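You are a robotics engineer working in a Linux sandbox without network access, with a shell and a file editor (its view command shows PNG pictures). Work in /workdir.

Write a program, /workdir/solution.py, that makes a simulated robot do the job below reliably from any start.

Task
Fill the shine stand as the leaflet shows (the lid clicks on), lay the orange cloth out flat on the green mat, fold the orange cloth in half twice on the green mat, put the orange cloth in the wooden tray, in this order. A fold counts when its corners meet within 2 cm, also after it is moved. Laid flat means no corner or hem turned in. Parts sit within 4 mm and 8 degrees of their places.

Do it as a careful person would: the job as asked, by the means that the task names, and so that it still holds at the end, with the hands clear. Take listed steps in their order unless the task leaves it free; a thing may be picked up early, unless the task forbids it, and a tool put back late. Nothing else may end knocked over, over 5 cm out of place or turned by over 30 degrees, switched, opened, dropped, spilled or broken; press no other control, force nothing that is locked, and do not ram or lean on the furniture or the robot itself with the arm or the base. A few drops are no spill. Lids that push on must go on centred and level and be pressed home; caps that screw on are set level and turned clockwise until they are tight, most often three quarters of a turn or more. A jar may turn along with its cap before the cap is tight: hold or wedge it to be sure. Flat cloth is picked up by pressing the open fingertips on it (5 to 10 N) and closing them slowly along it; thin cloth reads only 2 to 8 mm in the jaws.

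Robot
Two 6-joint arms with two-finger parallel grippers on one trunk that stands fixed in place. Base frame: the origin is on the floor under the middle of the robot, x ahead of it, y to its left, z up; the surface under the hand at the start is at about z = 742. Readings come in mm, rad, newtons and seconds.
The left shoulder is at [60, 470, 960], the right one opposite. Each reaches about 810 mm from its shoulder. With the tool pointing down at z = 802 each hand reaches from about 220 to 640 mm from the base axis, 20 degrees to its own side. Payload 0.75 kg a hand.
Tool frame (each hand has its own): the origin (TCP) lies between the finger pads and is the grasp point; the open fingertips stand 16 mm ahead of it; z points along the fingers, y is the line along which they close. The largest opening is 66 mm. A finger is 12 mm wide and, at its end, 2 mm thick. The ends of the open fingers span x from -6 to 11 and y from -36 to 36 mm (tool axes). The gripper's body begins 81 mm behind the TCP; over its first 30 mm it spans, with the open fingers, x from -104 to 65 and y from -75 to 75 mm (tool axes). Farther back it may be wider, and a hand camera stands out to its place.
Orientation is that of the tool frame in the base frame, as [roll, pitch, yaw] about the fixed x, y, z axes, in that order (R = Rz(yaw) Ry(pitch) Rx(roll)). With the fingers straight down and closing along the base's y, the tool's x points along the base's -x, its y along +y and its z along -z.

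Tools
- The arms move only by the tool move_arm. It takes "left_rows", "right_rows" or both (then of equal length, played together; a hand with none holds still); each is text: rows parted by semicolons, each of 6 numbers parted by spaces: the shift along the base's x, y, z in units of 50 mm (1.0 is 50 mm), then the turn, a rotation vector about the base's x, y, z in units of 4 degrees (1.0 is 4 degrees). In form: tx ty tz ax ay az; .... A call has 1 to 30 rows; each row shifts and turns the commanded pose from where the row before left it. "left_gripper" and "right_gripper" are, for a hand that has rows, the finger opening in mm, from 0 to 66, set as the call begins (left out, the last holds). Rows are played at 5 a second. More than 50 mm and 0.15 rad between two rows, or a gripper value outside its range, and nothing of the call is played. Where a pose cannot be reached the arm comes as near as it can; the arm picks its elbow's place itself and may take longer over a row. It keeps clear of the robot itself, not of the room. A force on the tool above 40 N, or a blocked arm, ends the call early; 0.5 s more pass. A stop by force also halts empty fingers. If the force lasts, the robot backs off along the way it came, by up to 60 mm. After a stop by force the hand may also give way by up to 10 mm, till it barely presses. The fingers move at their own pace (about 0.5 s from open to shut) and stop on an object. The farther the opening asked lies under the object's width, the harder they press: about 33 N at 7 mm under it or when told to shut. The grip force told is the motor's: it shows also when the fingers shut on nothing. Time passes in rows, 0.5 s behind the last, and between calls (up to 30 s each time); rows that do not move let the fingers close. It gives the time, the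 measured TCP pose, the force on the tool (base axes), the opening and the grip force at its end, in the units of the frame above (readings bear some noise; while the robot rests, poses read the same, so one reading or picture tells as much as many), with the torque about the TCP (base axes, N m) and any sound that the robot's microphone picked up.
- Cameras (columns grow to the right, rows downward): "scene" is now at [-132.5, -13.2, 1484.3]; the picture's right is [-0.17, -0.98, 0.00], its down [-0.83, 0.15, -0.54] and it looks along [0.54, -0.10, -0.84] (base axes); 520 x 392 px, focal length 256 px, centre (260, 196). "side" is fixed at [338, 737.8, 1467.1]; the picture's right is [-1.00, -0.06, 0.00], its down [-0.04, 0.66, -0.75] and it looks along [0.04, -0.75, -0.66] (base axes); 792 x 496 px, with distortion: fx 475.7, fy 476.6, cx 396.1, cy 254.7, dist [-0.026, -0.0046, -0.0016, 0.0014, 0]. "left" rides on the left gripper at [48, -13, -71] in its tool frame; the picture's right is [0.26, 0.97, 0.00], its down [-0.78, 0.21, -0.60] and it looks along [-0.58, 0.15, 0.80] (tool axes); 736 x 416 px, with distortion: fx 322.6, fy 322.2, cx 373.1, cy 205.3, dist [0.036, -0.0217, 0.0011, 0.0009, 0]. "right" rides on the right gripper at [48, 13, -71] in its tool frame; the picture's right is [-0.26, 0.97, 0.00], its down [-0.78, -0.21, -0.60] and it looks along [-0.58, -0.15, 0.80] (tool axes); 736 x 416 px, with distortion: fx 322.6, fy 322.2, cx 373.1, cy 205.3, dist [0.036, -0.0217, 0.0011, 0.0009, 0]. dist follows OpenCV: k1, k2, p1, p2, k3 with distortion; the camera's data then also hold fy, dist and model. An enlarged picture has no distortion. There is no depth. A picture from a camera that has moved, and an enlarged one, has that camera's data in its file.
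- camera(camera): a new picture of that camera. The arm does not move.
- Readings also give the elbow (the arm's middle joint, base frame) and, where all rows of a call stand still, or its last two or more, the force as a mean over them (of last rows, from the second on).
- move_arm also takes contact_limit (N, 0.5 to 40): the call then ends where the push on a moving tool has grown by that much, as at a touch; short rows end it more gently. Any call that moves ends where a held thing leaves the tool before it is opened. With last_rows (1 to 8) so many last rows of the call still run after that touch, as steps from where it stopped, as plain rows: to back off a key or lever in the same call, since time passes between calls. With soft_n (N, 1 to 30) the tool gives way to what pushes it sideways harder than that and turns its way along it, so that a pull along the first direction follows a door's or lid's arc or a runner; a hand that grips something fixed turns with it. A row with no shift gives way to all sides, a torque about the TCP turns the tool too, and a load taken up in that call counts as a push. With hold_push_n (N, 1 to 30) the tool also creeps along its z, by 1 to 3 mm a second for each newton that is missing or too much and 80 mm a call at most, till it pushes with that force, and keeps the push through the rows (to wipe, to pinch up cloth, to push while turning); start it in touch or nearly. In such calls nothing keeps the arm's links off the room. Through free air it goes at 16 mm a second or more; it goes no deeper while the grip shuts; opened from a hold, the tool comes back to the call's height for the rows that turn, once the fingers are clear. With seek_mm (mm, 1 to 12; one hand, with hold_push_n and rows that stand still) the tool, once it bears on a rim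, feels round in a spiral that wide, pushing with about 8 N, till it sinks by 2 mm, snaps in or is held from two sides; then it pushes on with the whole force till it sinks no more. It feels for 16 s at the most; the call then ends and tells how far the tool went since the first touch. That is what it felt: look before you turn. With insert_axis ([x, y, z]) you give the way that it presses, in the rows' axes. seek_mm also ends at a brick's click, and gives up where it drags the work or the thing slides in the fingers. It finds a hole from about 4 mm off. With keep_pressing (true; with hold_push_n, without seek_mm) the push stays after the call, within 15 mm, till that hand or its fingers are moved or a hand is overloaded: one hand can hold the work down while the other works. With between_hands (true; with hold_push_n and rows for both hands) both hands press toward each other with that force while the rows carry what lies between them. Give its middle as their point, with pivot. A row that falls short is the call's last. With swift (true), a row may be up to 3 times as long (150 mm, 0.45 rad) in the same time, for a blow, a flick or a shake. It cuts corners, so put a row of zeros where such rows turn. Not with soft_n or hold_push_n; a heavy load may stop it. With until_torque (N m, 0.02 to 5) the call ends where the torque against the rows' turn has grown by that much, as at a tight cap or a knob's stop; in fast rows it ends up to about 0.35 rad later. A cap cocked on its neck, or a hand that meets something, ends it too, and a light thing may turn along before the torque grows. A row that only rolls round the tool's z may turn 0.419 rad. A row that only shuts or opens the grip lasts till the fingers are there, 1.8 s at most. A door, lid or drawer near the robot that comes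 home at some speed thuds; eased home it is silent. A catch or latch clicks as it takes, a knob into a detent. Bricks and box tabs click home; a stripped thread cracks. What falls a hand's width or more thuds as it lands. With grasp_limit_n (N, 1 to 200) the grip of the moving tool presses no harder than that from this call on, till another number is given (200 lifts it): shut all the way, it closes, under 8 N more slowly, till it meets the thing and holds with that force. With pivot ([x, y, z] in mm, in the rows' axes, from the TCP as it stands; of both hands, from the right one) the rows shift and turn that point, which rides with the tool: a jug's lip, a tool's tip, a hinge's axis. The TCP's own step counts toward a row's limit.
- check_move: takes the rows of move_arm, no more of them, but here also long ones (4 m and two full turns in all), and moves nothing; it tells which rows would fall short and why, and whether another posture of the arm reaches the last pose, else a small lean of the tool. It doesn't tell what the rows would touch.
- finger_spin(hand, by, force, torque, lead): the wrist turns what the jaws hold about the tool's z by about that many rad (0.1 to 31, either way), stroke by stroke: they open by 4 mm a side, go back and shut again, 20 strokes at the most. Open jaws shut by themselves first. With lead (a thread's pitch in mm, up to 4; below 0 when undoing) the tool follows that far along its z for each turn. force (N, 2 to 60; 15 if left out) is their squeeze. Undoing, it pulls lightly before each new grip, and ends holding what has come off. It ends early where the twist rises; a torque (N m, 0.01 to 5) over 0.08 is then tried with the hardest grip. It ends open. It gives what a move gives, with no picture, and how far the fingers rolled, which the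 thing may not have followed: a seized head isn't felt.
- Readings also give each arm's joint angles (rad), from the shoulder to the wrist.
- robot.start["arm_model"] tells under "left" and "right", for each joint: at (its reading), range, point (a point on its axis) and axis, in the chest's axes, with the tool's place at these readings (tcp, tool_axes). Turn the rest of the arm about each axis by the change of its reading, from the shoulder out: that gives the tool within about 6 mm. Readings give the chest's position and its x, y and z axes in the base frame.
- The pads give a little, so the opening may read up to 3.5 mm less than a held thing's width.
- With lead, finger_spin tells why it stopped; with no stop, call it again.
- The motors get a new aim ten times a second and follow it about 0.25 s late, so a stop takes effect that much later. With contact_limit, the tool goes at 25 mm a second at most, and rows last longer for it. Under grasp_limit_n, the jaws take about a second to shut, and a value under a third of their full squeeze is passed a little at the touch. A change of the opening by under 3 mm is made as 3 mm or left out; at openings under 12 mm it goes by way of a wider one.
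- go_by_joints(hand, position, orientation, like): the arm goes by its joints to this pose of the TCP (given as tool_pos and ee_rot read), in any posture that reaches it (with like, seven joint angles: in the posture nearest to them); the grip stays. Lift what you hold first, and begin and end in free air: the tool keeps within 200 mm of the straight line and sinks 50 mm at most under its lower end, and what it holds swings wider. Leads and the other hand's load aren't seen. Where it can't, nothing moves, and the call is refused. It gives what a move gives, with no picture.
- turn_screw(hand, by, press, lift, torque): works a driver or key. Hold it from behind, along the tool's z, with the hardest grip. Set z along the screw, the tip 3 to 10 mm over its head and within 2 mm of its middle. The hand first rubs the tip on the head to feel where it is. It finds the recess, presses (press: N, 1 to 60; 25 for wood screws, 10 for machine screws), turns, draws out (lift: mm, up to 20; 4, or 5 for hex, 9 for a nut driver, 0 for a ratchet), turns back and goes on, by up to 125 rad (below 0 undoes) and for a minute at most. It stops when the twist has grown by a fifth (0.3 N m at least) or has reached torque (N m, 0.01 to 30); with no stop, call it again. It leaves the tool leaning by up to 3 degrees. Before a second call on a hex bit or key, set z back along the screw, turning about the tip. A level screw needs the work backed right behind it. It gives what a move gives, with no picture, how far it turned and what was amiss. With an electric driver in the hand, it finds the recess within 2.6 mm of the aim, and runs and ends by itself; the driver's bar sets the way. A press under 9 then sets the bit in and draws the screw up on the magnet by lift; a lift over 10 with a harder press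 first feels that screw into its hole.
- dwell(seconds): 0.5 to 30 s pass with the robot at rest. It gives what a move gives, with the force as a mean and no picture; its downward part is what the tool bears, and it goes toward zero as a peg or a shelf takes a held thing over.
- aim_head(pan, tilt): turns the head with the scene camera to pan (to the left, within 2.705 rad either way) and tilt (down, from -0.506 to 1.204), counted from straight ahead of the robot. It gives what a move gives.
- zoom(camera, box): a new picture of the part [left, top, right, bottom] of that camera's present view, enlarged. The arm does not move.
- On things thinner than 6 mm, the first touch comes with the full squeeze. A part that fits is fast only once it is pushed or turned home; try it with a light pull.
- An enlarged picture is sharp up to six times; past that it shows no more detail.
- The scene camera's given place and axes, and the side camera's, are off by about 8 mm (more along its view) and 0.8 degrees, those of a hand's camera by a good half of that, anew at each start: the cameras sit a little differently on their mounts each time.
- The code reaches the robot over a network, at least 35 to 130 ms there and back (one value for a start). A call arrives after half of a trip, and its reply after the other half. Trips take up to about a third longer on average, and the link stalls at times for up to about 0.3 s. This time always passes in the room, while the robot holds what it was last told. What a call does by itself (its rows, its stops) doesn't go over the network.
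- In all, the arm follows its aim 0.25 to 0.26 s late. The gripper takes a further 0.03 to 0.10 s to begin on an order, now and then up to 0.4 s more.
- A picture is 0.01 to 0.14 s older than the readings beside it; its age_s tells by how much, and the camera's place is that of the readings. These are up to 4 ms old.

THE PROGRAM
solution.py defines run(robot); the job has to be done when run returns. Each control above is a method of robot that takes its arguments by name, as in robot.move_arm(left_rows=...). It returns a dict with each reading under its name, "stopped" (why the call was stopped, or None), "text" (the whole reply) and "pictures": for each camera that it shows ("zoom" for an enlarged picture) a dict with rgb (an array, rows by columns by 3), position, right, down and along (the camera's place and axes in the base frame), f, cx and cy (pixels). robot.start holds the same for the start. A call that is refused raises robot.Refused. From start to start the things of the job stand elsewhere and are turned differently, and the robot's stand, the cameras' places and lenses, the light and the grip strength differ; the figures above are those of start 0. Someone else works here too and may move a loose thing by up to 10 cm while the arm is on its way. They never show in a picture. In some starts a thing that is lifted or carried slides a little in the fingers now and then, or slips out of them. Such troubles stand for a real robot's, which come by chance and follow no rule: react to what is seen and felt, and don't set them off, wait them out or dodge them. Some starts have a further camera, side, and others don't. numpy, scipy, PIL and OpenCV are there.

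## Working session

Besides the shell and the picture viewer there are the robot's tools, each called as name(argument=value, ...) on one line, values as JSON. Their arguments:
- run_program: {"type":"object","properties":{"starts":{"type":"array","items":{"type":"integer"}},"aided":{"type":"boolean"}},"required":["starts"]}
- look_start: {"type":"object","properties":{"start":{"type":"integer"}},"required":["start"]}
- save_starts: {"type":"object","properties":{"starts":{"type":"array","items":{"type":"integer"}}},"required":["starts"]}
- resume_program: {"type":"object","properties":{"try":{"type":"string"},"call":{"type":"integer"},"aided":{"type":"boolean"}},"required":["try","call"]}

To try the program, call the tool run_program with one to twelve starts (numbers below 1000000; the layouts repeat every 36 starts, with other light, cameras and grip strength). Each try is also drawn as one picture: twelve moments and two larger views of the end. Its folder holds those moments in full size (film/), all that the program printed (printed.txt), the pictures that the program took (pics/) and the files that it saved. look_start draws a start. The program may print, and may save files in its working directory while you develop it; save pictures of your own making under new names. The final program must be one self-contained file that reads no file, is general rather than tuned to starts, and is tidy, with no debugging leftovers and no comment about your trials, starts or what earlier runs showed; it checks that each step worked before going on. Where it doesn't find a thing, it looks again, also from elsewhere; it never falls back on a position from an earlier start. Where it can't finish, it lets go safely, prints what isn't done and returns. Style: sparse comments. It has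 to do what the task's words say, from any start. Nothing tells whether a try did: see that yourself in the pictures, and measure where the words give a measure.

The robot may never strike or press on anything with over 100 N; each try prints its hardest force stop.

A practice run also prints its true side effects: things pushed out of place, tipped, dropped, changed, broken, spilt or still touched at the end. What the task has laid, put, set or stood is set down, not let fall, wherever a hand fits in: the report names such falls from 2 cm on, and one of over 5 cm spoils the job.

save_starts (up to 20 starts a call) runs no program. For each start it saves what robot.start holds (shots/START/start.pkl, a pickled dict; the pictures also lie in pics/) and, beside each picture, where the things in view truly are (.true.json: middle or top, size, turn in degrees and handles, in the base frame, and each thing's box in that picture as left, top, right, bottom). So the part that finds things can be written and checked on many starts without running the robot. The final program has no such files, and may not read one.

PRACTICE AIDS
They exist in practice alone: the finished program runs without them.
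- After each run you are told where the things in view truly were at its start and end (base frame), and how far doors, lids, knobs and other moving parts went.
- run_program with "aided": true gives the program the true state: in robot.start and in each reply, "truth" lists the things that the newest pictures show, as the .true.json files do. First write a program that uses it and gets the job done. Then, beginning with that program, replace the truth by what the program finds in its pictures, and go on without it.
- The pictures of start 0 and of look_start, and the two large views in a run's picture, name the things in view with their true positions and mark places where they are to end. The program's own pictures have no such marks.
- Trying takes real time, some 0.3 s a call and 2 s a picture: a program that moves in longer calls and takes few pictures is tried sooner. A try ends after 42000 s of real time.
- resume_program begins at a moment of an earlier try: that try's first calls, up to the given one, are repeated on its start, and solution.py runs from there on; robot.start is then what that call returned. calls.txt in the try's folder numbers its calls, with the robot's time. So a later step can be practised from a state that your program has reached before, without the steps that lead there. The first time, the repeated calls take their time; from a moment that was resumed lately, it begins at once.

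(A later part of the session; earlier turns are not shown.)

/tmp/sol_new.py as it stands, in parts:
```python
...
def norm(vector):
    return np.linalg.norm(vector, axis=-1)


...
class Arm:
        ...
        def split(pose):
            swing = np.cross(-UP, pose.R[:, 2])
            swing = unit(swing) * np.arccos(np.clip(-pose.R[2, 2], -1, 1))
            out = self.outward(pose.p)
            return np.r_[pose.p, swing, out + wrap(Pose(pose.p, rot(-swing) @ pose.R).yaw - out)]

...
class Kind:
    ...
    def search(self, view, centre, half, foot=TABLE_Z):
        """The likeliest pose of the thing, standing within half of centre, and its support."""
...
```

```bash
cd /workdir && cat src/clothvis.py; cat src/devlib.py
```

```text
from core import *
from calib import *
from clear import *

# ---------------------------------------------------------------- seeing the cloth

CLOTH_WIDTH, CLOTH_LENGTH = 290.0, 350.0


def unclipped(rgb):
    """The picture with its red made up from how yellow it is, where that has run into the top of the range."""
    red, green, blue = np.moveaxis(rgb + 8.0, -1, 0)
    likely = np.maximum(0.88 * green * (green / blue) ** 0.8 - red, 0)
    return np.dstack([rgb[..., 0] + likely * np.clip((blur(rgb[..., 0], 0.8) - 240) / 8, 0, 1), rgb[..., 1:]])


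def chroma(rgb):
    logs = np.log(blur(unclipped(rgb), 0.8) + 8)
    return logs[..., :2] - logs[..., 1:]


def cloth_mask(view, mat):
    """Orange on the mat, and where it goes on past the mat's edge."""
    pixels = np.stack(np.meshgrid(*map(np.arange, view.size)), -1)
    beyond = np.abs(mat.local(view.on_level(pixels, MAT_Z))[..., :2]).max(-1) - MAT_HALF
    tint = chroma(view.rgb)
    red, light = tint[..., 0], blur(unclipped(view.rgb)[..., 0], 0.8)
    sure = cv2.erode(largest_blob((beyond < -4) & (red > 0.2) & (tint[..., 1] > 0.25)), disc(3)) > 0
    if sure.sum() < 200:
        return None
    cloth, bright = np.median(red[sure]), np.median(light[sure])
    rim = (beyond > 4) & (beyond < 14) & (light > 0.4 * bright)
    wood = np.percentile(red[rim], 40) if rim.any() else 0.4 * cloth
    green = (beyond < -4) & (red < -0.2)
    dull = np.median(light[green]) if green.any() else 0.3 * bright
    on_mat = (beyond < -1.5) & (red > 0.08) & ((light > (bright + dull) / 2) | (red > 0.6 * cloth))
    off_mat = (beyond < 90) & (red > 0.3 * wood + 0.7 * cloth) & (light > 0.75 * bright)
    mask = cv2.morphologyEx((on_mat | off_mat).astype(np.uint8), cv2.MORPH_OPEN, disc(1))
    labels = cv2.connectedComponents(mask)[1]
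    return ndimage.binary_fill_holes(labels == np.bincount(labels[sure & (mask > 0)]).argmax())


def even_outline(view, mask, z):
    """The mask's outline at height z, anticlockwise, a point to the millimetre."""
    points = view.on_level(ndimage.gaussian_filter1d(outline(mask), 0.8, axis=0, mode="wrap"), z)
    if cv2.contourArea(points[:, :2].astype(np.float32), True) < 0:
        points = points[::-1]
    points = np.r_[points, points[:1]]
    run = np.r_[0, np.cumsum(norm(np.diff(points, axis=0)))]
    return np.stack([np.interp(np.arange(0, run[-1]), run, column) for column in points.T], -1)


class Corner:
    """A corner of an outline, from straight lines fitted to either side of it."""

    def __init__(self, edge, index, span=32):
        self.index = index
        lines, self.kink = [], 0.0
        for side in (-1, 1):
            points = edge[(index + side * np.arange(5, 55)) % len(edge), :2]
            self.kink = max(self.kink, np.ptp(points @ np.linalg.svd(points - points.mean(0))[2][1]))
            points = edge[(index + side * np.arange(6, span)) % len(edge), :2]
            direction = np.linalg.svd(points - points.mean(0))[2][0]
            lines.append((points.mean(0), direction * np.sign(direction @ (points[-1] - points[0]))))
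        (a, u), (b, v) = lines
        self.angle = np.arccos(np.clip(u @ v, -1, 1))
        self.inward = heading(u + v)
        meet = a + u * np.linalg.lstsq(np.c_[u, -v], b - a, rcond=None)[0][0]
        self.p = at_height(meet if norm(meet - edge[index, :2]) < 7 else edge[index], MAT_Z)
        self.bluntness = norm(meet - edge[index, :2])


class ClothShape:
    def __init__(self, view, mask, z=MAT_Z + 2):
        self.view, self.mask = view, mask
        self.edge = edge = even_outline(view, mask, z)
        flat = edge[:, :2].astype(np.float32)
        self.area = cv2.contourArea(flat)
        moments = cv2.moments(flat)
        self.centre = np.array([moments["m10"] / moments["m00"], moments["m01"] / moments["m00"], MAT_Z])
        before, after = unit(edge - np.roll(edge, 16, 0)), unit(np.roll(edge, -16, 0) - edge)
        turn = np.arctan2(np.cross(before, after)[:, 2], (before * after).sum(1))
        sharp = (turn == ndimage.maximum_filter1d(turn, 31, mode="wrap")) & (turn > 0.8)
        self.corners = [Corner(edge, index) for index in np.flatnonzero(sharp)]

    def box(self):
        """The smallest box round the cloth: its pose, turned least from the base's axes, and its sides."""
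        centre, size, angle = cv2.minAreaRect(self.edge[:, :2].astype(np.float32))
        yaw = wrap(np.radians(angle), np.pi / 2)
        swapped = abs(np.sin(np.radians(angle) - yaw)) > 0.5
        return Pose(at_height(centre, MAT_Z), rot_z(yaw)), np.array(size[::-1] if swapped else size)

    def corner_toward(self, frame, way):
        return Corner(self.edge, (frame.local(self.edge)[:, :2] @ way).argmax())

    def extremes(self):
        """The outermost corners: near left, near right, far right, far left."""
        return [self.corner_toward(self.box()[0], way) for way in ((-1, 1), (-1, -1), (1, -1), (1, 1))]

    def edge_at(self, frame, x):
        """The outline's point at x on the frame's +y side."""
        local = frame.local(self.edge)
        y = (local[:, 1] - 9 * np.maximum(np.abs(local[:, 0] - x) - 5, 0)).max()
        return at_height(frame.apply([x, y, 0]), MAT_Z)

    def sides(self):
        """The lengths of the near, right, far and left side."""
        points = np.array([corner.p for corner in self.extremes()])
        return norm(points - np.roll(points, -1, 0))

    def slant(self):
        """The cloth is cut a little askew: 1 if its diagonal from near right to far left is the longer one, else -1."""
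        a, b, c, d = (corner.p for corner in self.extremes())
        return 1 if norm(b - d) > norm(a - c) + 4 else -1

    def creases(self, margin):
        """The area of the dark lines that tucks and edges make more than margin inside the outline."""
        scale, light = self.view.scale(self.centre), blur(unclipped(self.view.rgb)[..., 0], 0.7)
        dark = light < 0.7 * cv2.morphologyEx(light, cv2.MORPH_CLOSE, disc(4 * scale))
        return cv2.erode(self.mask.astype(np.uint8), disc(margin * scale))[dark].sum() / scale ** 2

    def measures(self, long, short, leeway):
        """Whether it is about a rectangle of that size."""
        size = np.sort(self.box()[1])
        return np.abs(size - [short, long]).max() < leeway and self.area > 0.8 * size.prod()

    def is_doubled(self):
        return self.measures(CLOTH_WIDTH + 25, CLOTH_LENGTH / 2 + 13, 28)

    def is_flat(self, leeway):
        log('is_flat', I(self.sides()), I([c.kink for c in self.extremes()]), I([c.angle * 57.3 for c in self.extremes()]), int(self.creases(4)), round(self.area / 290 / 350, 3))  # DEV
        return (self.area > 0.97 * CLOTH_WIDTH * CLOTH_LENGTH and self.creases(4) < 15
                and (self.sides() > [CLOTH_WIDTH - 10 - leeway, CLOTH_LENGTH - 11 - leeway] * 2).all()
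                and all(corner.kink < 6.5 + leeway and 1.2 < corner.angle < 1.85 + leeway / 16
                        for corner in self.extremes()))

    def is_folded_once(self):
        log('is_folded', I(self.sides()), int(self.creases(4)))  # DEV
        return self.creases(14) < 17 and np.abs(self.sides() - [CLOTH_WIDTH + 6, CLOTH_LENGTH / 2 + 3] * 2).max() < 19

    def is_folded_twice(self):
        return self.measures(CLOTH_LENGTH / 2 + 10, CLOTH_WIDTH / 2 + 18, 24)

    def still_in(self, view, mat):
        """Whether a new picture, in which the arms may hide much, has the outline in the same place."""
        outward = np.cross(unit(np.roll(self.edge, -6, 0) - np.roll(self.edge, 6, 0)), UP)
        points = np.array([self.edge - 4 * outward, self.edge + 4 * outward])
        points = points[:, np.abs(mat.local(points[1])[:, :2]).max(1) < MAT_HALF - 3]
        red = sample(chroma(view.rgb), view.project(points))[..., 0] * [[1], [-1]]
        log('still', (red > 0.25).sum(), (red < -0.25).sum())  # DEV
        return (red < -0.25).sum() < 25 + 0.05 * (red > 0.25).sum()


def outlooks(rig, point, radius):
    """Views of a place from the head, and then from the right hand if that is idle."""
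    arm = rig.right
    for view in (rig.head_view(point, radius + more) for more in (0, 160)):
        hide_arm(view, arm)
        yield view
    if norm(arm.aim.p - arm.home.p) < 40:
        view = look_from_hand(rig, arm, point, distance=380)
        rig.park(arm)
        yield view


def see_cloth(rig, mat, point=None, radius=330, height=2):
    for view in outlooks(rig, mat.p - [25, 0, 0] if point is None else point, radius):
        mask = cloth_mask(view, mat)
        if mask is not None:
            return ClothShape(view, mask, MAT_Z + height)
    raise Trouble("the cloth was not found on the mat")


def far_corner(edge, frame, side):
    """An outline's far corner on that side of the frame; midway between those of two layers where both show."""
    local = frame.local(edge)[:, :2] * [1, side]
    near = norm(local - local[local.sum(1).argmax()]) < 24
    return at_height(edge[near][(local[near] @ [[2, 1], [1, 2]]).argmax(0)].mean(0), MAT_Z)


def corner_under_hand(rig, arm, mat, expected):
    """Finds a corner anew that lies below the cloth which the hand holds."""
    view = hand_view(rig, arm)
    cv2.imwrite('v_low%s.png' % arm.side[0], view.rgb[..., ::-1])  # DEV
    mask = cloth_mask(view, mat)
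    if mask is None:
        return expected
    # The gripper's rim mirrors the cloth in a thin streak.
    edge = even_outline(view, cv2.morphologyEx(mask.astype(np.uint8), cv2.MORPH_OPEN, disc(3)), MAT_Z + 3)
    below = arm.pose.local(edge)[:, 1] * np.sign(arm.pose.R[2, 1]) < -12
    edge = edge[below & (norm(edge - expected.p) < 55)]
    found = far_corner(edge, expected, 1 if arm is rig.left else -1) if len(edge) else expected.p
    return Pose(found, expected.R) if norm(found - expected.p) < 20 else expected


def see_cloth_in_tray(rig, tray, earlier):
    """Finds the cloth against the wood by the tint that it had in an earlier picture."""
    view = rig.head_view(tray.p, 260)
    like = (chroma(view.rgb) > 0.72 * np.median(chroma(earlier.view.rgb)[earlier.mask], 0)).all(2)
    mask = largest_blob(cv2.morphologyEx(like.astype(np.uint8), cv2.MORPH_OPEN, disc(3)))
    if mask.sum() < 500:
        return None
    return ClothShape(view, cv2.fillConvexPoly(mask, cv2.convexHull(np.int32(outline(mask))), 1) > 0, MAT_Z + 8)
import os,pickle,time,sys
from core import *
np.set_printoptions(precision=1,suppress=True,linewidth=190)
class Proxy:
    "records every call, for offline work"
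    def __init__(s,robot): s._r=robot; s.start=robot.start; s.Refused=robot.Refused; s.calls=[]; s.truth={t['name']:t for t in robot.start.get('truth',[])}
    def __getattr__(s,n):
        f=getattr(s._r,n)
        def g(**k):
            try: r=f(**k)
            except s.Refused as e: log('REFUSED',len(s.calls),n,e); raise
            s.calls.append((n,k,r))
            if r.get('pictures'): s.truth.update({t['name']:t for t in r.get('truth',[])})
            if r['stopped']: log('STOPPED',len(s.calls),r['stopped'])
            if not r.get('pictures'):
                for l in r['text'].split('\n'):
                    if not l.startswith(('t:','left_','right_','left joints','right joints','chest','head pan','stops so far')) and l.strip() and l!=r['stopped']: log('TEXT',len(s.calls),l[:200])
            return r
        return g
_f=None
def log(*a,**k):
    global _f
    if _f is None: _f=open('log.txt','w')
    print(*a,file=_f,flush=True,**k)
def save_state(rig,name,**extra):
    r=rig.robot; rig.robot=None
    pickle.dump((rig,extra),open(name+'.pkl','wb')); rig.robot=r; log('state',name,'at call',len(r.calls))
def load_state(robot,path):
    rig,extra=pickle.load(open(path,'rb')); rig.robot=robot; rig.snaps=0; return rig,extra
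def cloth_truth(rig,mat,tag=''):
    v=rig.head_view(mat.p-[25,0,0],310); t=rig.robot.truth['orange cloth']; c=np.array(t['own_corners'])
    log(tag,len(rig.robot.calls),'cloth',(c-at_height(mat.p,0)).astype(int).tolist(),t['lies_open'],t['top_z'],'sides',norm(c-np.roll(c,-1,0)))
    return c
def peek(rig,p,r=150):
    if 'side' not in SIDE: return
    v=SIDE['side']; c=v.project(p); h=r*v.scale(p)*np.array([1,.63])
    rig.robot.zoom(camera='side',box=[float(x) for x in np.r_[c-h,c+h]])
SIDE={}
def side_init(rig):
    try: SIDE['side']=View(rig.robot.camera(camera='side')['pictures']['side'])
    except Exception as e: log('no side',e)
S6=[1,1,1,57,57,57]
def st(rig,tag,*arms):
    log(tag,len(rig.robot.calls),*['%s %.1f %.1f %.1f F%d %d %d o%.1f'%(a.side[0],*a.aim.twist_to(a.pose)[:3],*a.force.round(),a.opening) for a in arms or rig.arms])
def begin(robot):
    from calib import find_mat,calibrate_hands
    robot=Proxy(robot); rig=Rig(robot); path='/workdir/cache/%d.pkl'%start_no()
    if os.path.exists(path):
        old,ex=pickle.load(open(path,'rb')); mat,tm=ex['mat'],ex['true_mat']; rig.head=old.head
        for a,b in zip(rig.arms,old.arms): a.calibration=b.calibration; a.lead=b.lead
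        for arm in rig.arms: rig.jump(arm,arm.home)
        rig.take(robot.aim_head(pan=-0.06,tilt=0.88)); rig.take(robot.dwell(seconds=.5))
        from calib import fit_grid
        rig.head=rig.head.placed(fit_grid(rig.head_view(mat.p-[25,0,0],310),mat,(8,4,2))[0].pose)
    else:
        for arm in rig.arms: rig.jump(arm,arm.home)
        mat=find_mat(rig); tm=np.array(robot.truth['green mat']['top'])
        calibrate_hands(rig,mat); rig.park(); save_state(rig,'cal',mat=mat,true_mat=tm)
    from calib import recentre
    mat=recentre(rig,mat); side_init(rig); TM.append(tm)
    return rig,mat
TM=[]
def resume(robot,path):
    rig,ex=load_state(Proxy(robot),'/workdir/runs/'+path+'.pkl'); TM.append(ex['true_mat']); side_init(rig); return rig,ex['mat']
def checkpoint(rig,mat,name): save_state(rig,name,mat=mat,true_mat=TM[0])
def start_no(): return int(os.getcwd().split('start')[-1].split('_')[0])
def ctruth(rig,tag=''):
    t=rig.robot.truth.get('orange cloth')
    if not t or not TM: return
    c=np.array(t['own_corners'])-TM[0]
    log(tag,len(rig.robot.calls),'TRUE',c.astype(int).tolist(),t['lies_open'],t['top_z'],'sides',norm(c-np.roll(c,-1,0)))
    return c
NAMES={'wax tin':'small wax tin','tin lid':'blue tin lid','bottle':'white lotion bottle','dauber':'dauber','brush':'red shine brush'}
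def ptruth(rig,mat,kind,pose):
    t=rig.robot.truth.get(NAMES[kind.name])
    if not t or not TM: return ''
    return 'TRUE %.1f %.1f %.1f t%d'%(*(mat.apply(np.array(t['centre'])-TM[0])-pose.apply([0,0,kind.height/2])),t['tilt'])
KEPT=[]
def keep(name,*a):
    KEPT.append(name); pickle.dump(a,open('k%02d %s.pkl'%(len(KEPT),name),'wb'))

_play=Rig.play
def _checked(self,paths,**k):
    from clear import hand_points,Solid
    from scipy.spatial import cKDTree
    P=hand_points(40); B=Solid(Pose([-120,0,0]),(300,700),0,870); n=len(next(iter(paths.values()))); gap=body=stand=999
    for i in list(range(0,n,2))+[n-1]:
        a,b=[(paths[x][i] if x in paths else x.aim).apply(P) for x in self.arms]
        gap=min(gap,cKDTree(a).query(b[::2],distance_upper_bound=60)[0].min()); body=min(body,B.distance(a).min(),B.distance(b).min())
        if VS or self.obstacles: stand=min(stand,*[S.distance(np.r_[a,b]).min() for S in VS or self.obstacles])
    for a,ps in paths.items():
        q4=min(abs(a.joints_for(p)[4]) for p in ps); sp=max(norm(p.p-p.R[:,2]*HAND-a.shoulder-a.calibration[12:]) for p in ps)
        if q4<.2 or sp>598: log('TEXT sing',len(self.robot.calls),a.side,'q4 %.2f span %.0f'%(q4,sp),[(f.function,f.lineno) for f in __import__('inspect').stack() if f.function not in('go','carry','move','_checked','settle')][:2])
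    if gap<1 or body<0 or stand<20: log('TEXT close',len(self.robot.calls),'gap %.0f body %.0f stand %.0f'%(gap,body,stand))
    return _play(self,paths,**k)
Rig.play=_checked
def spread(c,n):
    if c is None: return ''
    d=c[:,None]-c[None]
    if n==1: d=np.array([c[3]-c[0],c[2]-c[1]])
    return 'xy %.0f 3d %.0f'%(norm(d[...,:2]).max(),norm(d).max())+(' %s'%d.astype(int).tolist() if n==1 else '')
def snap(rig,name,point,radius):
    v=rig.head_view(point,radius); cv2.imwrite('v_%s.png'%name,v.rgb[...,::-1]); return v
def sidesnap(rig,name,p,r):
    if 'side' not in SIDE: return
    v=SIDE['side']; c=v.project(p); h=r*v.scale(p)*np.array([1,.63])
    cv2.imwrite('v_%s.png'%name,rig.robot.zoom(camera='side',box=[float(x) for x in np.r_[c-h,c+h]])['pictures']['zoom']['rgb'][...,::-1])

def true_corners(f): return f.mat.apply(np.array(f.rig.robot.truth['orange cloth']['own_corners'])-TM[0])
def I(v): return str(np.round(v).astype(int).tolist()).replace(' ','')
def note(f,name,shape,F,pts=()):
    cv2.imwrite('v_%s.png'%name,shape.view.rgb[...,::-1]); c=true_corners(f); keep(name,shape.view,f.mat,F,c)
    log('NOTE',name,'FL,FR,NR,NL',I(F.local(c)),'seen',I(F.local(pts)[:,:2]) if len(pts) else '')

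VS=[]
def virtual_stand(mat):
    from things import BOTTLE_POCKET,BUSH,TIN_POCKET,SLOT
    from clear import Solid,post
    S=mat@Pose([25.5,325,0])
    VS[:]=[Solid(S,(65,90),0,758),post(S.apply([*BOTTLE_POCKET,0]),16,818),post(S.apply([*BUSH,0]),13,854),post(S.apply([*TIN_POCKET,0]),27,782),Solid(S@Pose([*SLOT,0]),(17,55),0,780)]
def again(f,step,s):
    from cloth import Mishap
    for k in range(3):
        try: return step(s)
        except Mishap as e:
            log('TROUBLE',step.__name__,e)
            if 'pinch' not in str(e) and 'moved' not in str(e): raise
            f.rig.move({a:[a.aim.shifted(-UP*15*(a.opening<15))] for a in f.rig.arms},step=10)
            f.rig.move({a:[a.aim.shifted(UP*110)] for a in f.rig.arms},grip=40,step=15); f.rig.park(); s=f.see()
    raise Trouble('gave up')

def away(rig):
    "fewer things in view at the end"
    rig.robot.aim_head(pan=-2.6,tilt=-.4)
    if min(a.opening for a in rig.arms)>15: rig.move({a:[a.tool(a.shoulder+[420,0,330],0,1.5)] for a in rig.arms})
Arm.cocked=False; Rig.obstacles=[]

def report(f,step,s):
    name=dict(spread='flat0',flatten='flat',fold_once='fold1',fold_again='fold2',stow='tray').get(step,step); c=true_corners(f)
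    note(f,name,s,f.place if name=='fold2' else f.mat)
    if 'flat' in name: log('RESULT flat',f.rig.robot.truth['orange cloth']['lies_open'],I(norm(c-np.roll(c,-1,0))))
    if name=='fold1': log('RESULT f1',spread(c,1))
    if name=='fold2': log('RESULT f2',spread(c,2),I(f.place.local(c)))
    if name=='pat': log('RESULT pat',spread(c,2))
    if name=='face': log('RESULT face',spread(c,2))
    if name=='tray': log('RESULT stow',spread(c,2),I(f.mat.local(c)))
    else: checkpoint(f.rig,f.mat,name)
```

```bash
cd /workdir && grep -v TEXT runs/101_start356/log.txt | tail -48 | cut -c1-220; ls runs | sed 's/_.*//' | sort | uniq -c | tail -24 | tr '\n' ' '; for v in 098 106 113; do grep -n "offset, radius" dev/src_$v/cloth.py; done; grep -n "offset, radius" dev/cloth_101.py; df -h /workdir | tail -1; nproc
```

```text
state fold1 at call 339
still 1340 4
NOTE turn FL,FR,NR,NL [[-209,-61,1],[83,-67,1],[91,-66,2],[-204,-52,4]] seen 
state turn at call 351
still 1101 0
TR l0 [[44,171,1],[-248,174,1],[-256,173,2],[39,162,4]] tip [-6,5,11] lag [2,-2,2] F [0,1,2] [26.0, 0.0]
TR l1 [[44,171,1],[-248,174,1],[-256,173,2],[39,162,4]] tip [-5,23,11] lag [1,-1,2] F [7,-7,-3] [26.0, 0.0]
TR l2 [[44,171,1],[-248,173,1],[-256,173,2],[39,162,4]] tip [-5,24,15] lag [1,-2,5] F [4,-6,-2] [2.2, 0.0]
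shut 369 l 1.5 -1.9 5.3 F4 -6 -2 o2.2
TR t0 [[1,-1,1],[292,-3,1],[300,-1,2],[6,8,4]] tip [46,111,2] lag [1,-1,-1] F [1,2,10] [2.2, 0.0]
TR up [[1,-1,1],[294,1,1],[302,-3,1],[4,9,3]] span 143 [-11,4,0]
TR t1 [[-1,1,1],[294,1,1],[301,-3,1],[3,11,3]] tip [70,98,24] lag [0,0,-1] F [-4,-3,2] [2.2, 66.0]
TR t2 [[9,11,35],[291,1,1],[298,-3,1],[8,23,35]] tip [53,46,36] lag [-1,1,3] F [2,3,-5] [2.2, 66.0]
TR t3 [[-1,19,17],[289,2,1],[296,-3,1],[0,33,20]] tip [29,51,33] lag [1,0,1] F [-3,-1,3] [2.2, 66.0]
TR held [23,17] [[22,-3,17],[20,3,9]] 2.2
NOTE held FL,FR,NR,NL [[6,26,29],[288,1,1],[293,-5,1],[8,36,28]] seen 
sw1 390 l -1.0 -2.3 1.8 F4 -7 -2 o2.2 r 0.0 0.0 0.0 F-3 -1 -1 o2.2
TR sw1 [[-10,29,56],[269,21,1],[275,16,1],[-6,37,50]]
NOTE apex FL,FR,NR,NL [[-241,-12,129],[-9,0,1],[-2,-4,1],[-238,-5,126]] seen 
TR drift [-29,-17] [[10,168],[16,163]]
TR low [[14,36,57],[-3,17,1],[2,11,1],[9,39,50]]
TR set [[-1,15,27],[-4,16,1],[-1,6,2],[-7,19,20]] tip [-24,25,14] lag [-1,0,0] F [-5,-3,3] [22.0, 2.2]
TR out [[-9,-4,6],[-4,16,1],[-1,6,1],[-11,3,4]] tip [-22,-5,20] lag [2,-2,-1] F [6,3,-5] [22.0, 14.3]
is_folded2 [157,191] 0.85 0 0 [-13,-2,0]
NOTE fold2 FL,FR,NR,NL [[-9,-4,6],[-4,16,1],[-1,6,1],[-11,3,4]] seen 
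RESULT f2 xy 21 3d 21 [[-9,-4,6],[-4,16,1],[-1,6,1],[-11,3,4]]
state fold2 at call 411
still 1254 9
NOTE pat FL,FR,NR,NL [[-78,-60,5],[-70,-38,1],[-67,-48,1],[-77,-51,3]] seen 
RESULT pat xy 23 3d 24
state pat at call 419
tray 1.0 [ -30.1 -349.9   -2. ]
still 1184 0
NOTE face FL,FR,NR,NL [[24,130,6],[3,136,1],[13,139,1],[16,129,4]] seen 
RESULT face xy 22 3d 22
state face at call 433
tray 1.0 [ -30.1 -349.9   -2. ]
still 890 0
TR r0 [[97,134,6],[75,134,1],[82,139,1],[88,131,4]] tip [1,0,12] lag [0,-2,0] F [-5,-3,3] [0.0, 26.4]
TR r1 [[97,134,6],[75,134,1],[82,139,1],[89,131,4]] tip [-4,28,11] lag [-4,2,-1] F [-6,-3,4] [0.0, 26.0]
TR r2 [[97,134,6],[75,134,1],[82,139,1],[89,131,4]] tip [-3,27,11] lag [-3,1,-2] F [-5,-2,3] [0.0, 3.1]
shut 450 r -2.9 1.4 -1.7 F-5 -2 3 o3.1
tray 0.86 [ -30.4 -350.4   -2. ]
TR tow xy 24 3d 24 [[97,105,12],[73,107,10],[81,107,10],[87,101,10]]
NOTE tray FL,FR,NR,NL [[70,-282,7],[45,-277,4],[53,-278,4],[60,-285,6]] seen 
RESULT stow xy 25 3d 26 [[70,-282,7],[45,-277,4],[53,-278,4],[60,-285,6]]
in tray -22 [204,156]
DONE
     12 088      12 094      12 095      12 096      10 097       8 098      12 100      12 101      12 102       4 103      12 104       2 105      12 106      12 107       7 108       1 109      10 110      12 111      12 112      12 113      12 114      12 115      12 116      12 117 421:        offset, radius = Pose([-15 - 0.4 * aside, 18.5 + 0.3 * deep + 0.6 * self.overhang, 0]), 150 - aside
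426:        offset, radius = Pose([-15 - 0.4 * aside, 18.5 + 0.3 * deep + 0.6 * self.overhang, 0]), 150 - aside
426:        offset, radius = Pose([-15 - 0.4 * aside, 18.5 + 0.3 * deep + 0.6 * self.overhang, 0]), 150 - aside
426:        offset, radius = Pose([-15 - 0.4 * aside, 18.5 + 0.3 * deep + 0.6 * self.overhang, 0]), 150 - aside
/dev/vda        252G   29G   53G  36% /
2
```

```bash
cd /workdir && cat > dev/ad1.py <<'E'
"second fold: measured drift against the true one"
import glob,re,sys,numpy as np
rows=[]
for d in sum([sorted(glob.glob('/workdir/runs/%s_*'%r)) for r in sys.argv[1:]],[]):
    S={}
    for l in open(d+'/log.txt'):
        w=l.split()
        if len(w)<3: continue
        m=re.search(r'\[\[.*?\]\]',l); c=m and np.array(eval(m.group(0)))
        if w[:2]==['TR','drift']: S['drift']=np.array(eval(w[2])); S['spine']=c
        elif w[:2]==['TR','held']: S['held']=np.array(eval(w[2])); S['heldT']=c
        elif w[0]=='gaps': S['slant']=int(w[1]); S['gaps']=c
        elif w[0] in('TR','NOTE') and c is not None and len(c)==4: S[w[1]]=c
    if {'tray','low','apex','set'}<=set(S): rows.append((d,S))
sp=lambda c:np.linalg.norm(c[:,None]-c,axis=-1).max()
if __name__=='__main__':
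  for d,S in sorted(rows,key=lambda r:-r[1]['low'][1:3,1].mean()):
    lo=S['low'][1:3,:2]; ap=S['apex'][1:3,:2]
    print('%-13s %2d apex'%(d.split('/')[-1],S['slant']),'%3d %3d,'*2%tuple(ap.ravel()),'drift %3d %3d'%tuple(S['drift']),'low','%3d %3d,'*2%tuple(lo.ravel()),'truedrift %3d %3d'%tuple((lo+S['drift']-ap).mean(0)),'held %2d %2d'%tuple(S['held']),'f2','%3d %3d,'*2%tuple(S['fold2'][[3,0],:2].ravel()),'end %.0f'%sp(S['tray']))
E
python3 dev/ad1.py 094 095 096 100 101 102 103 104
```

```text
Traceback (most recent call last):
  File "/workdir/dev/ad1.py", line 19, in <module>
    print('%-13s %2d apex'%(d.split('/')[-1],S['slant']),'%3d %3d,'*2%tuple(ap.ravel()),'drift %3d %3d'%tuple(S['drift']),'low','%3d %3d,'*2%tuple(lo.ravel()),'truedrift %3d %3d'%tuple((lo+S['drift']-ap).mean(0)),'held %2d %2d'%tuple(S['held']),'f2','%3d %3d,'*2%tuple(S['fold2'][[3,0],:2].ravel()),'end %.0f'%sp(S['tray']))
                                                                                                                                                                                                                     ~~~~~~~~~~~~~~^~~~~~~~~~~~~~~~~
TypeError: %d format: a real number is required, not numpy.ndarray
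```

```bash
cd /workdir && grep -h "TR held" runs/094_start254/log.txt runs/096_start0/log.txt runs/100_start12/log.txt; sed -i "s/S\['held'\]=np.array(eval(w\[2\]))/S['hd']=np.array(eval(w[2]))/; s/tuple(S\['held'\])/tuple(S['hd'])/" dev/ad1.py; python3 dev/ad1.py 094 095 096 100 101 102 103 104
```

```text
TR held [27,22] [[24,-5,16],[20,-2,9]] 2.4
TR held [26,19] [[24,-2,19],[18,2,15]] 2.3
TR held [26,21] [[23,-5,19],[22,0,10]] 2.2
101_start356   1 apex  -9   0, -2  -4, drift -29 -17 low  -3  17,  2  11, truedrift -24  -1 held 23 17 f2 -11   3, -9  -4, end 26
102_start493   1 apex  -2  12, -2  -4, drift -17  -7 low   3  16, -1   0, truedrift -14  -3 held 27 26 f2  -5   4, -1   4, end 24
101_start248   1 apex  -6  11, -3  -5, drift -22  -6 low  -1  16,  0  -1, truedrift -18  -1 held 21 25 f2  -6   1,  2   9, end 18
103_start529   1 apex  -6   4, -2  -5, drift -20  -8 low  -2  11,  0   0, truedrift -17  -2 held 25 16 f2 -12   1, -6   1, end 20
100_start32    1 apex  -9   3, -3  -4, drift -27  -7 low  -6   9,  0   1, truedrift -24  -1 held 21 16 f2 -17   2, -6   0, end 18
102_start536   1 apex  -8   5, -4  -5, drift -18  -7 low  -4  11,  0  -1, truedrift -14  -2 held 29 22 f2  -8   3,  3  -1, end 18
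100_start140   1 apex  -5   3, -3  -5, drift -30  -6 low   0   9, -1   0, truedrift -26   0 held 22 13 f2  -3  10, -2   1, end 20
095_start300   1 apex  -5   3, -3  -4, drift -16  -6 low  -3   8, -1   0, truedrift -14  -1 held 28 26 f2  -4  12, -3   2, end 18
095_start44    1 apex  -9   1, -2  -5, drift -23  -7 low  -6   8, -1   0, truedrift -21  -1 held 24 21 f2  -4   8, -3   0, end 13
096_start0     1 apex  -9   8,  0   0, drift -19  -2 low  -7   9,  1  -1, truedrift -17  -2 held 26 19 f2 -12   7,  1   5, end 13
102_start732   1 apex  -8  -2, -2  -4, drift -24  -7 low  -7   6, -1   2, truedrift -23   0 held 23 19 f2  -5   1, -1  -7, end 15
095_start41    1 apex  -7   0, -2  -4, drift -22  -6 low  -5   6, -1   1, truedrift -20   0 held 24 17 f2  -9   9, -7  -1, end 15
096_start11    1 apex  -8   1, -1  -3, drift -23  -5 low  -5   6,  0   1, truedrift -21   0 held 25 19 f2  -5   6, -4  -3, end 12
100_start68    1 apex -10   3, -4  -5, drift -24  -7 low  -4   9, -1  -2, truedrift -19  -2 held 24 17 f2 -16   1, -4   3, end 16
101_start552   1 apex  -7   1, -3  -5, drift -26  -6 low  -5   7, -1   0, truedrift -24   0 held 23 19 f2  -8   5, -4   0, end 12
102_start476   1 apex  -6   3, -2  -3, drift -22  -5 low  -4   7, -1   0, truedrift -20  -1 held 25 19 f2  -5   7, -3   0, end 14
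103_start464   1 apex  -8   1, -3  -5, drift -26  -7 low  -4   7, -1   0, truedrift -23  -1 held 25 17 f2   0  13,  2   1, end 17
101_start624   1 apex  -6   1, -1  -4, drift -24  -5 low  -5   6, -1   0, truedrift -23   0 held 27 19 f2  -6   5, -5  -1, end 11
094_start401   1 apex  -7  -1, -2  -5, drift -24  -6 low  -4   5,  0   0, truedrift -21   0 held 25 20 f2  -5   9, -1  -3, end 14
095_start332   1 apex  -9  -2, -1  -5, drift -26  -6 low  -8   5, -1   0, truedrift -25   0 held 24 17 f2  -7   7, -5  -2, end 12
094_start288   1 apex -10  -2, -1  -4, drift -20  -6 low  -9   4,  0   0, truedrift -19  -1 held 27 24 f2  -8   5, -2  -4, end 13
095_start260   1 apex  -8  -2, -1  -4, drift -24  -6 low  -7   4, -1   0, truedrift -23  -1 held 22 16 f2   0   6,  6  -1, end 22
095_start264   1 apex  -7   0, -1  -4, drift -19  -5 low  -5   4,  0   0, truedrift -17  -1 held 27 19 f2  -5   7, -1  -2, end 14
096_start14    1 apex  -8  -1,  0  -4, drift -14  -5 low  -7   4,  0   0, truedrift -13   0 held 26 22 f2  -5   5,  3   0, end 12
100_start192   1 apex -11  -3, -1  -5, drift -27  -6 low  -9   4,  0   0, truedrift -25   0 held 22 15 f2 -13  -2, -1  -5, end 17
102_start457   1 apex  -8  -3, -2  -4, drift -21  -6 low  -6   3,  0   1, truedrift -19   0 held 30 23 f2  -6   7,  0   1, end 14
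102_start500   1 apex -11  -1, -1  -4, drift -24  -5 low -10   5,  0  -1, truedrift -23   0 held 25 18 f2 -13   2, -5  -2, end 14
102_start660   1 apex  -8  -1, -1  -4, drift -18  -6 low  -7   4, -1   0, truedrift -17  -1 held 25 17 f2 -12  -3, -5  -7, end 15
103_start696   1 apex  -8  -1, -1  -4, drift -22  -5 low  -7   4, -1   0, truedrift -21   0 held 25 18 f2  -9   6, -5  -3, end 14
095_start372   1 apex  -9  -1, -1  -4, drift -19  -5 low  -6   4,  0  -1, truedrift -17  -1 held 24 18 f2 -13  10, -6  -4, end 13
096_start10    1 apex -10  -3, -2  -5, drift -21  -6 low  -7   3, -1   0, truedrift -19   0 held 25 18 f2  -9   6, -1  -3, end 13
100_start12    1 apex  -6  -1, -1  -4, drift -19  -6 low  -5   4,  0  -1, truedrift -18  -2 held 26 21 f2  -7   7,  0  -2, end 14
101_start320   1 apex  -9  -1, -2  -4, drift -24  -4 low  -7   3,  0   0, truedrift -22   0 held 25 23 f2  -7   7, -3   2, end 12
101_start516   1 apex  -8  -2, -3  -4, drift -19  -5 low  -6   3, -1   0, truedrift -17   0 held 28 26 f2  -9   2,  3  -2, end 14
102_start512   1 apex -11  -6, -5  -3, drift -33  -8 low  -5   3,  0   0, truedrift -27  -2 held 19 20 f2 -11   0,  0  -5, end 14
094_start254   1 apex -10  -6, -2  -4, drift -24  -7 low  -7   1,  1   1, truedrift -21  -1 held 27 22 f2  -8   6, -2  -2, end 14
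094_start361   1 apex  -7  -2, -2  -4, drift -24  -5 low  -5   3,  0  -1, truedrift -22  -1 held 24 17 f2  -6   7, -4  -3, end 14
103_start493   1 apex  -6  -2, -1  -3, drift -20  -4 low  -5   2,  0   0, truedrift -19   0 held 25 21 f2  -7  -1,  1  -6, end 13
095_start296   1 apex  -7  -1, -1  -4, drift -27  -3 low  -4   2, -1  -1, truedrift -25   0 held 18 17 f2  -9   8, -4   1, end 12
095_start336   1 apex  -8  -2, -2  -4, drift -18  -4 low  -7   2, -1  -1, truedrift -17   0 held 27 18 f2  -7   5, -5  -5, end 13
096_start1     1 apex  -7  -1, -1  -3, drift -17  -4 low  -5   2,  0  -1, truedrift -15  -1 held 26 19 f2  -5   8, -5  -3, end 17
101_start284   1 apex  -8  -3, -3  -5, drift -23  -5 low  -5   2,  0  -1, truedrift -20   0 held 25 18 f2 -13   5, -6  -8, end 17
094_start267   1 apex -12 -10, -6  -4, drift -28  -8 low  -4  -2,  4   2, truedrift -19  -1 held 26 21 f2  -7   0,  3  -4, end 12
094_start371   1 apex -11  -7, -3  -5, drift -23  -6 low  -9   0, -1   0, truedrift -21   0 held 25 18 f2  -8   7, -1  -4, end 14
095_start43    1 apex -10  -6, -2  -4, drift -25  -6 low  -8   0,  0   0, truedrift -23  -1 held 25 18 f2 -10   6, -6  -7, end 16
100_start212  -1 apex -21   1,-12  -4, drift -29  -2 low -12   5, -4  -5, truedrift -20   0 held 27 15 f2  -8   6, -7  -9, end 18
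104_start733   1 apex -10  -8, -2  -3, drift -26  -6 low  -9  -1,  0   1, truedrift -24   0 held 24 19 f2 -13   1,  0  -2, end 12
104_start745   1 apex -11  -7, -2  -5, drift -19  -7 low  -9  -1,  0   1, truedrift -17  -1 held 27 19 f2 -12   3,  1  -7, end 17
094_start363   1 apex  -1  -1, -1  -5, drift -11  -4 low   2   1,  0  -2, truedrift  -9  -1 held 27 32 f2   4  17,  5  -3, end 33
094_start407   1 apex -12  -5, -2  -4, drift -22  -5 low -10  -1,  0   0, truedrift -20  -1 held 26 18 f2  -9   8, -2  -3, end 15
095_start152   1 apex -11  -7, -3  -4, drift -27  -5 low  -9  -1, -1   0, truedrift -25   0 held 20 19 f2 -12  -2,  2  -5, end 12
096_start3     1 apex  -9  -9, -2  -4, drift -21  -8 low  -6  -2,  2   1, truedrift -17  -2 held 24 18 f2  -9   2,  6   1, end 14
096_start9     1 apex -11  -7, -4  -5, drift -24  -7 low  -8  -1,  0   0, truedrift -20  -1 held 24 21 f2 -11   1,  3   0, end 10
100_start104   1 apex -10  -4, -2  -5, drift -29  -4 low  -9   1, -1  -2, truedrift -28   0 held 23 16 f2 -12   6, -5  -2, end 11
100_start84    1 apex -11  -6, -3  -4, drift -22  -5 low  -9  -1,  0   0, truedrift -19   0 held 26 20 f2 -13  -3, -2  -7, end 13
102_start464   1 apex -10  -7, -4  -5, drift -28  -6 low  -5  -1,  1   0, truedrift -23   0 held 24 16 f2  -7   4,  0  -1, end 10
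104_start720   1 apex -13  -6, -1  -3, drift -24  -5 low -12   0,  0  -1, truedrift -23  -1 held 26 18 f2 -10   0,  0  -5, end 12
104_start735   1 apex -12  -8, -2  -4, drift -22  -6 low  -9  -2,  1   1, truedrift -19   0 held 26 20 f2 -12  -1, -4  -8, end 12
094_start225   1 apex -14  -9, -4  -4, drift -23  -6 low -11  -2,  0   0, truedrift -19   0 held 26 21 f2  -8   1,  0  -6, end 12
094_start268   1 apex  -4  -6,  0  -3, drift -25  -4 low  -2  -2,  3   0, truedrift -22   0 held 25 18 f2  -6   9, -4  -5, end 16
094_start368   1 apex  -5  -7,  0   1, drift -38  -3 low  -4  -3,  2   1, truedrift -36  -1 held 10 26 f2 -36 -12,-12 -11, end 32
100_start120   1 apex -13  -8, -4  -4, drift -20  -6 low  -9  -2,  0   0, truedrift -16  -1 held 27 23 f2  -6   7,  1  -6, end 16
101_start392   1 apex  -9  -2, -2  -3, drift -27  -2 low  -7   0,  0  -2, truedrift -25   0 held 24 15 f2 -12   2, -8  -3, end 13
101_start428   1 apex  -9  -4, -2  -4, drift -26  -4 low  -7   0,  0  -2, truedrift -24  -1 held 23 17 f2 -13   2, -6  -5, end 12
101_start480   1 apex -10  -5, -3  -3, drift -20  -4 low  -8  -2,  0   0, truedrift -17  -1 held 27 17 f2  -7   5, -2   0, end 14
104_start723   1 apex  -8  -9,  2   0, drift -22  -5 low  -5  -4,  6   2, truedrift -18  -1 held 23 24 f2 -13   0, -2  -8, end 16
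104_start752   1 apex -12  -6, -4  -5, drift -22  -5 low  -8  -1,  0  -1, truedrift -18   0 held 27 21 f2 -15   0, -4  -5, end 13
104_start781   1 apex  -6  -8,  2  -2, drift -13  -5 low -10  -3, -1   1, truedrift -16  -1 held 26 22 f2 -14  -4, -5  -9, end 12
104_start788   1 apex -12  -7, -3  -4, drift -23  -6 low -11  -2, -1   0, truedrift -21  -1 held 27 20 f2 -17  -2, -1  -7, end 15
095_start48    1 apex -14  -7, -5  -3, drift -25  -5 low -11  -2, -1  -1, truedrift -21  -1 held 22 16 f2 -16  -3, -2  -2, end 14
096_start2     1 apex -11  -8, -3  -4, drift -20  -6 low  -8  -3,  1   0, truedrift -16  -1 held 28 28 f2 -12   4,  3  -1, end 14
101_start588   1 apex  -7  -7, -2   1, drift -30  -2 low  -3  -5,  3   2, truedrift -25   0 held 18 23 f2  -8   5,  0  -1, end 14
102_start488   1 apex -10  -7, -3  -4, drift -27  -5 low  -8  -2,  0  -1, truedrift -24  -1 held 25 19 f2 -11   6, -5  -2, end 13
104_start725   1 apex  -8  -7, -1  -3, drift -29  -3 low  -8  -2, -1  -1, truedrift -29   0 held 22 16 f2 -12   4, -3  -2, end 14
094_start330   1 apex  -7  -8,  1  -1, drift -30  -3 low  -5  -4,  4   0, truedrift -27   0 held 19 17 f2 -15   3, -6  -9, end 16
096_start15    1 apex -12  -9, -4  -4, drift -24  -5 low  -7  -3,  1  -1, truedrift -19   0 held 25 18 f2  -9   5,  1  -4, end 16
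096_start17    1 apex -10  -7, -2  -4, drift -25  -4 low  -9  -3, -1  -1, truedrift -24   0 held 22 18 f2 -12   6, -3  -3, end 15
096_start4     1 apex -12  -7, -5  -4, drift -26  -5 low  -6  -3,  1  -1, truedrift -20  -1 held 27 26 f2 -11  -1, -4  -4, end 11
096_start6     1 apex -15 -10, -4  -4, drift -26  -6 low -12  -4,  0   0, truedrift -22  -1 held 26 18 f2 -13  -1, -6  -7, end 11
104_start768   1 apex -12  -6, -5  -4, drift -16  -5 low  -8  -3,  0  -1, truedrift -11  -2 held 28 25 f2 -10   3,  2  -5, end 14
102_start452   1 apex -14 -10, -4  -4, drift -25  -6 low -11  -4,  0  -1, truedrift -21  -1 held 25 19 f2 -15  -4,  0  -5, end 9
104_start728   1 apex -14  -9, -4  -4, drift -24  -4 low -11  -5,  0  -1, truedrift -20   0 held 28 19 f2 -12  -5, -1 -11, end 11
104_start721   1 apex  -7 -10,  3   2, drift -34   1 low -12  -8,  1   0, truedrift -37   1 held 10 22 f2 -12   3, -3  -6, end 14
```

```bash
cd /workdir && cat > dev/ad2.py <<'E'
"second fold: which offsets would have given the least risk"
import glob,re,sys,numpy as np
from scipy.optimize import minimize
rows=[]
for d in sum([sorted(glob.glob('/workdir/runs/%s_*'%r)) for r in sys.argv[1:]],[]):
    S={}
    for l in open(d+'/log.txt'):
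        w=l.split()
        if len(w)<3: continue
        m=re.search(r'\[\[.*?\]\]',l); c=m and np.array(eval(m.group(0)))
        if w[:2]==['TR','drift']: S['drift']=np.array(eval(w[2])); S['spine']=c
        elif w[:2]==['TR','held']: S['hd']=np.array(eval(w[2])); S['heldT']=c
        elif w[0]=='gaps': S['slant']=int(w[1]); S['gaps']=c
        elif w[0] in('TR','NOTE') and c is not None and len(c)==4:
            S[w[1]]=c
            if w[:2]==['TR','set']: S['tip']=np.array(eval(w[4]))
    if {'tray','low','apex','set','gaps'}<=set(S): rows.append((d,S))
sp=lambda c:np.linalg.norm(c[...,:,None,:]-c[...,None,:,:],axis=-1).max((-1,-2))
T=np.array([np.c_[S['tray'][:,1],-S['tray'][:,0],S['tray'][:,2]] for d,S in rows],float)
tip=np.array([S['tip'][:2] for d,S in rows],float)
dy=np.array([S['drift'][1] for d,S in rows]); tip[:,1]+=dy-np.clip(dy,-9,-1)
aside,deep=np.array([S['hd'] for d,S in rows],float).T; aside=np.minimum(aside,5+.72*aside)
G=np.array([S['gaps'] for d,S in rows],float)
oh=np.clip(2.5-G[:,1,0],-2.5,14)
def ends(ox,oy):
    c=T.copy(); c[:,[0,3],0]+=(ox-tip[:,0])[:,None]; c[:,[0,3],1]+=(oy-tip[:,1])[:,None]; return sp(c)
risk=lambda e:np.mean(1/(1+np.exp(-(e-20)/1.6)))
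def show(n,e): print(n,'mean %.1f risk %.3f'%(e.mean(),risk(e)),np.sort(e)[::-1][:12].round().astype(int))
if __name__=='__main__':
  show('as run',sp(T)); show('present',ends(-15-.4*aside,18.5+.3*deep+.6*oh))
  for a in(-1,0,1,2,3):
    for b in (.4,.6,.8,1.): show('a %d b %.1f'%(a,b),ends(-15-.4*aside,18.5+a+.3*deep+b*oh))
  f=lambda p:ends(p[0]+p[1]*(aside-23)+p[5]*(deep-20),p[2]+p[3]*(deep-20)+p[4]*oh+p[6]*(aside-23))
  r=minimize(lambda p:risk(f(p))+.01*f(p).mean(),[-24.2,-.4,24.5,.3,.6,0,0],method='Powell'); print(r.x.round(2)); show('best',f(r.x))
  c1=np.array([S['low'][1,1]-S['low'][2,1] for d,S in rows]); print('overhang vs true',np.polyfit(oh,c1,1),np.corrcoef(oh,c1)[0,1])
  for o,c,g,(d,S) in sorted(zip(oh,c1,G.tolist(),rows),key=lambda r:-r[1])[:16]: print(d[14:],o,c,g)
E
python3 dev/ad2.py 094 095 096 100 101 102 103 104
```

```text
as run mean 14.8 risk 0.110 [33 32 26 24 22 20 20 18 18 18 18 18]
present mean 14.8 risk 0.102 [33 33 23 22 21 19 19 19 18 18 18 18]
a -1 b 0.4 mean 15.1 risk 0.126 [33 33 27 24 22 22 20 20 20 19 19 18]
a -1 b 0.6 mean 14.9 risk 0.107 [33 33 24 22 22 20 19 19 19 18 18 18]
a -1 b 0.8 mean 14.8 risk 0.096 [33 33 22 22 20 19 19 18 18 18 17 17]
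a -1 b 1.0 mean 14.8 risk 0.091 [33 33 22 21 19 19 18 18 18 18 17 17]
a 0 b 0.4 mean 14.9 risk 0.116 [33 33 26 23 22 21 20 19 19 19 18 18]
a 0 b 0.6 mean 14.8 risk 0.102 [33 33 23 22 21 19 19 19 18 18 18 18]
a 0 b 0.8 mean 14.7 risk 0.094 [33 33 22 21 20 19 18 18 18 18 18 17]
a 0 b 1.0 mean 14.8 risk 0.094 [33 32 22 22 20 19 18 18 18 18 17 17]
a 1 b 0.4 mean 14.9 risk 0.111 [33 32 25 22 22 20 20 19 19 18 18 18]
a 1 b 0.6 mean 14.8 risk 0.102 [33 32 23 22 20 20 19 19 18 18 18 18]
a 1 b 0.8 mean 14.8 risk 0.098 [33 32 22 21 20 19 19 18 18 18 18 18]
a 1 b 1.0 mean 14.9 risk 0.103 [33 32 23 22 20 19 19 18 18 18 18 17]
a 2 b 0.4 mean 14.9 risk 0.114 [33 31 24 22 21 21 20 19 19 18 18 18]
a 2 b 0.6 mean 14.9 risk 0.108 [33 31 22 22 21 20 19 19 18 18 18 18]
a 2 b 0.8 mean 15.0 risk 0.108 [33 31 22 22 20 20 19 19 19 18 18 18]
a 2 b 1.0 mean 15.2 risk 0.119 [33 31 24 22 21 19 19 19 19 18 18 18]
a 3 b 0.4 mean 15.1 risk 0.123 [33 31 23 22 22 20 20 20 19 18 18 18]
a 3 b 0.6 mean 15.2 risk 0.120 [33 31 22 21 21 21 20 19 19 18 18 18]
a 3 b 0.8 mean 15.3 risk 0.126 [33 31 23 22 21 20 20 19 19 18 18 18]
a 3 b 1.0 mean 15.5 risk 0.143 [33 31 25 22 22 20 20 19 19 19 19 19]
[-24.1   -0.51  23.41   0.15   1.     0.07  -0.13]
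best mean 14.8 risk 0.090 [33 31 22 20 20 19 18 18 17 17 17 17]
overhang vs true [ 0.92194708 -0.1167986 ] 0.7814912858707675
101_start248 14.0 17 [[-10.0, 0.0], [-13.0, -6.0]]
102_start493 14.0 16 [[-21.0, 2.0], [-13.0, -4.0]]
102_start536 10.5 12 [[-10.0, 0.0], [-8.0, -11.0]]
100_start68 11.5 11 [[-8.0, 2.0], [-9.0, -11.0]]
103_start529 9.5 11 [[-11.0, 2.0], [-7.0, -8.0]]
096_start0 10.5 10 [[-1.0, 0.0], [-8.0, -7.0]]
100_start212 -2.5 10 [[-16.0, 1.0], [5.0, 1.0]]
100_start140 9.5 9 [[-9.0, 1.0], [-7.0, -7.0]]
095_start300 8.5 8 [[-7.0, 0.0], [-6.0, -8.0]]
095_start44 8.5 8 [[-5.0, 0.0], [-6.0, -11.0]]
100_start32 8.5 8 [[-6.0, 3.0], [-6.0, -10.0]]
101_start552 2.5 7 [[-10.0, 1.0], [0.0, -11.0]]
102_start476 7.5 7 [[-7.0, 1.0], [-5.0, -9.0]]
103_start464 10.5 7 [[-5.0, 1.0], [-8.0, -7.0]]
101_start356 2.5 6 [[-13.0, 1.0], [0.0, -13.0]]
101_start624 6.5 6 [[-9.0, 1.0], [-4.0, -9.0]]
```

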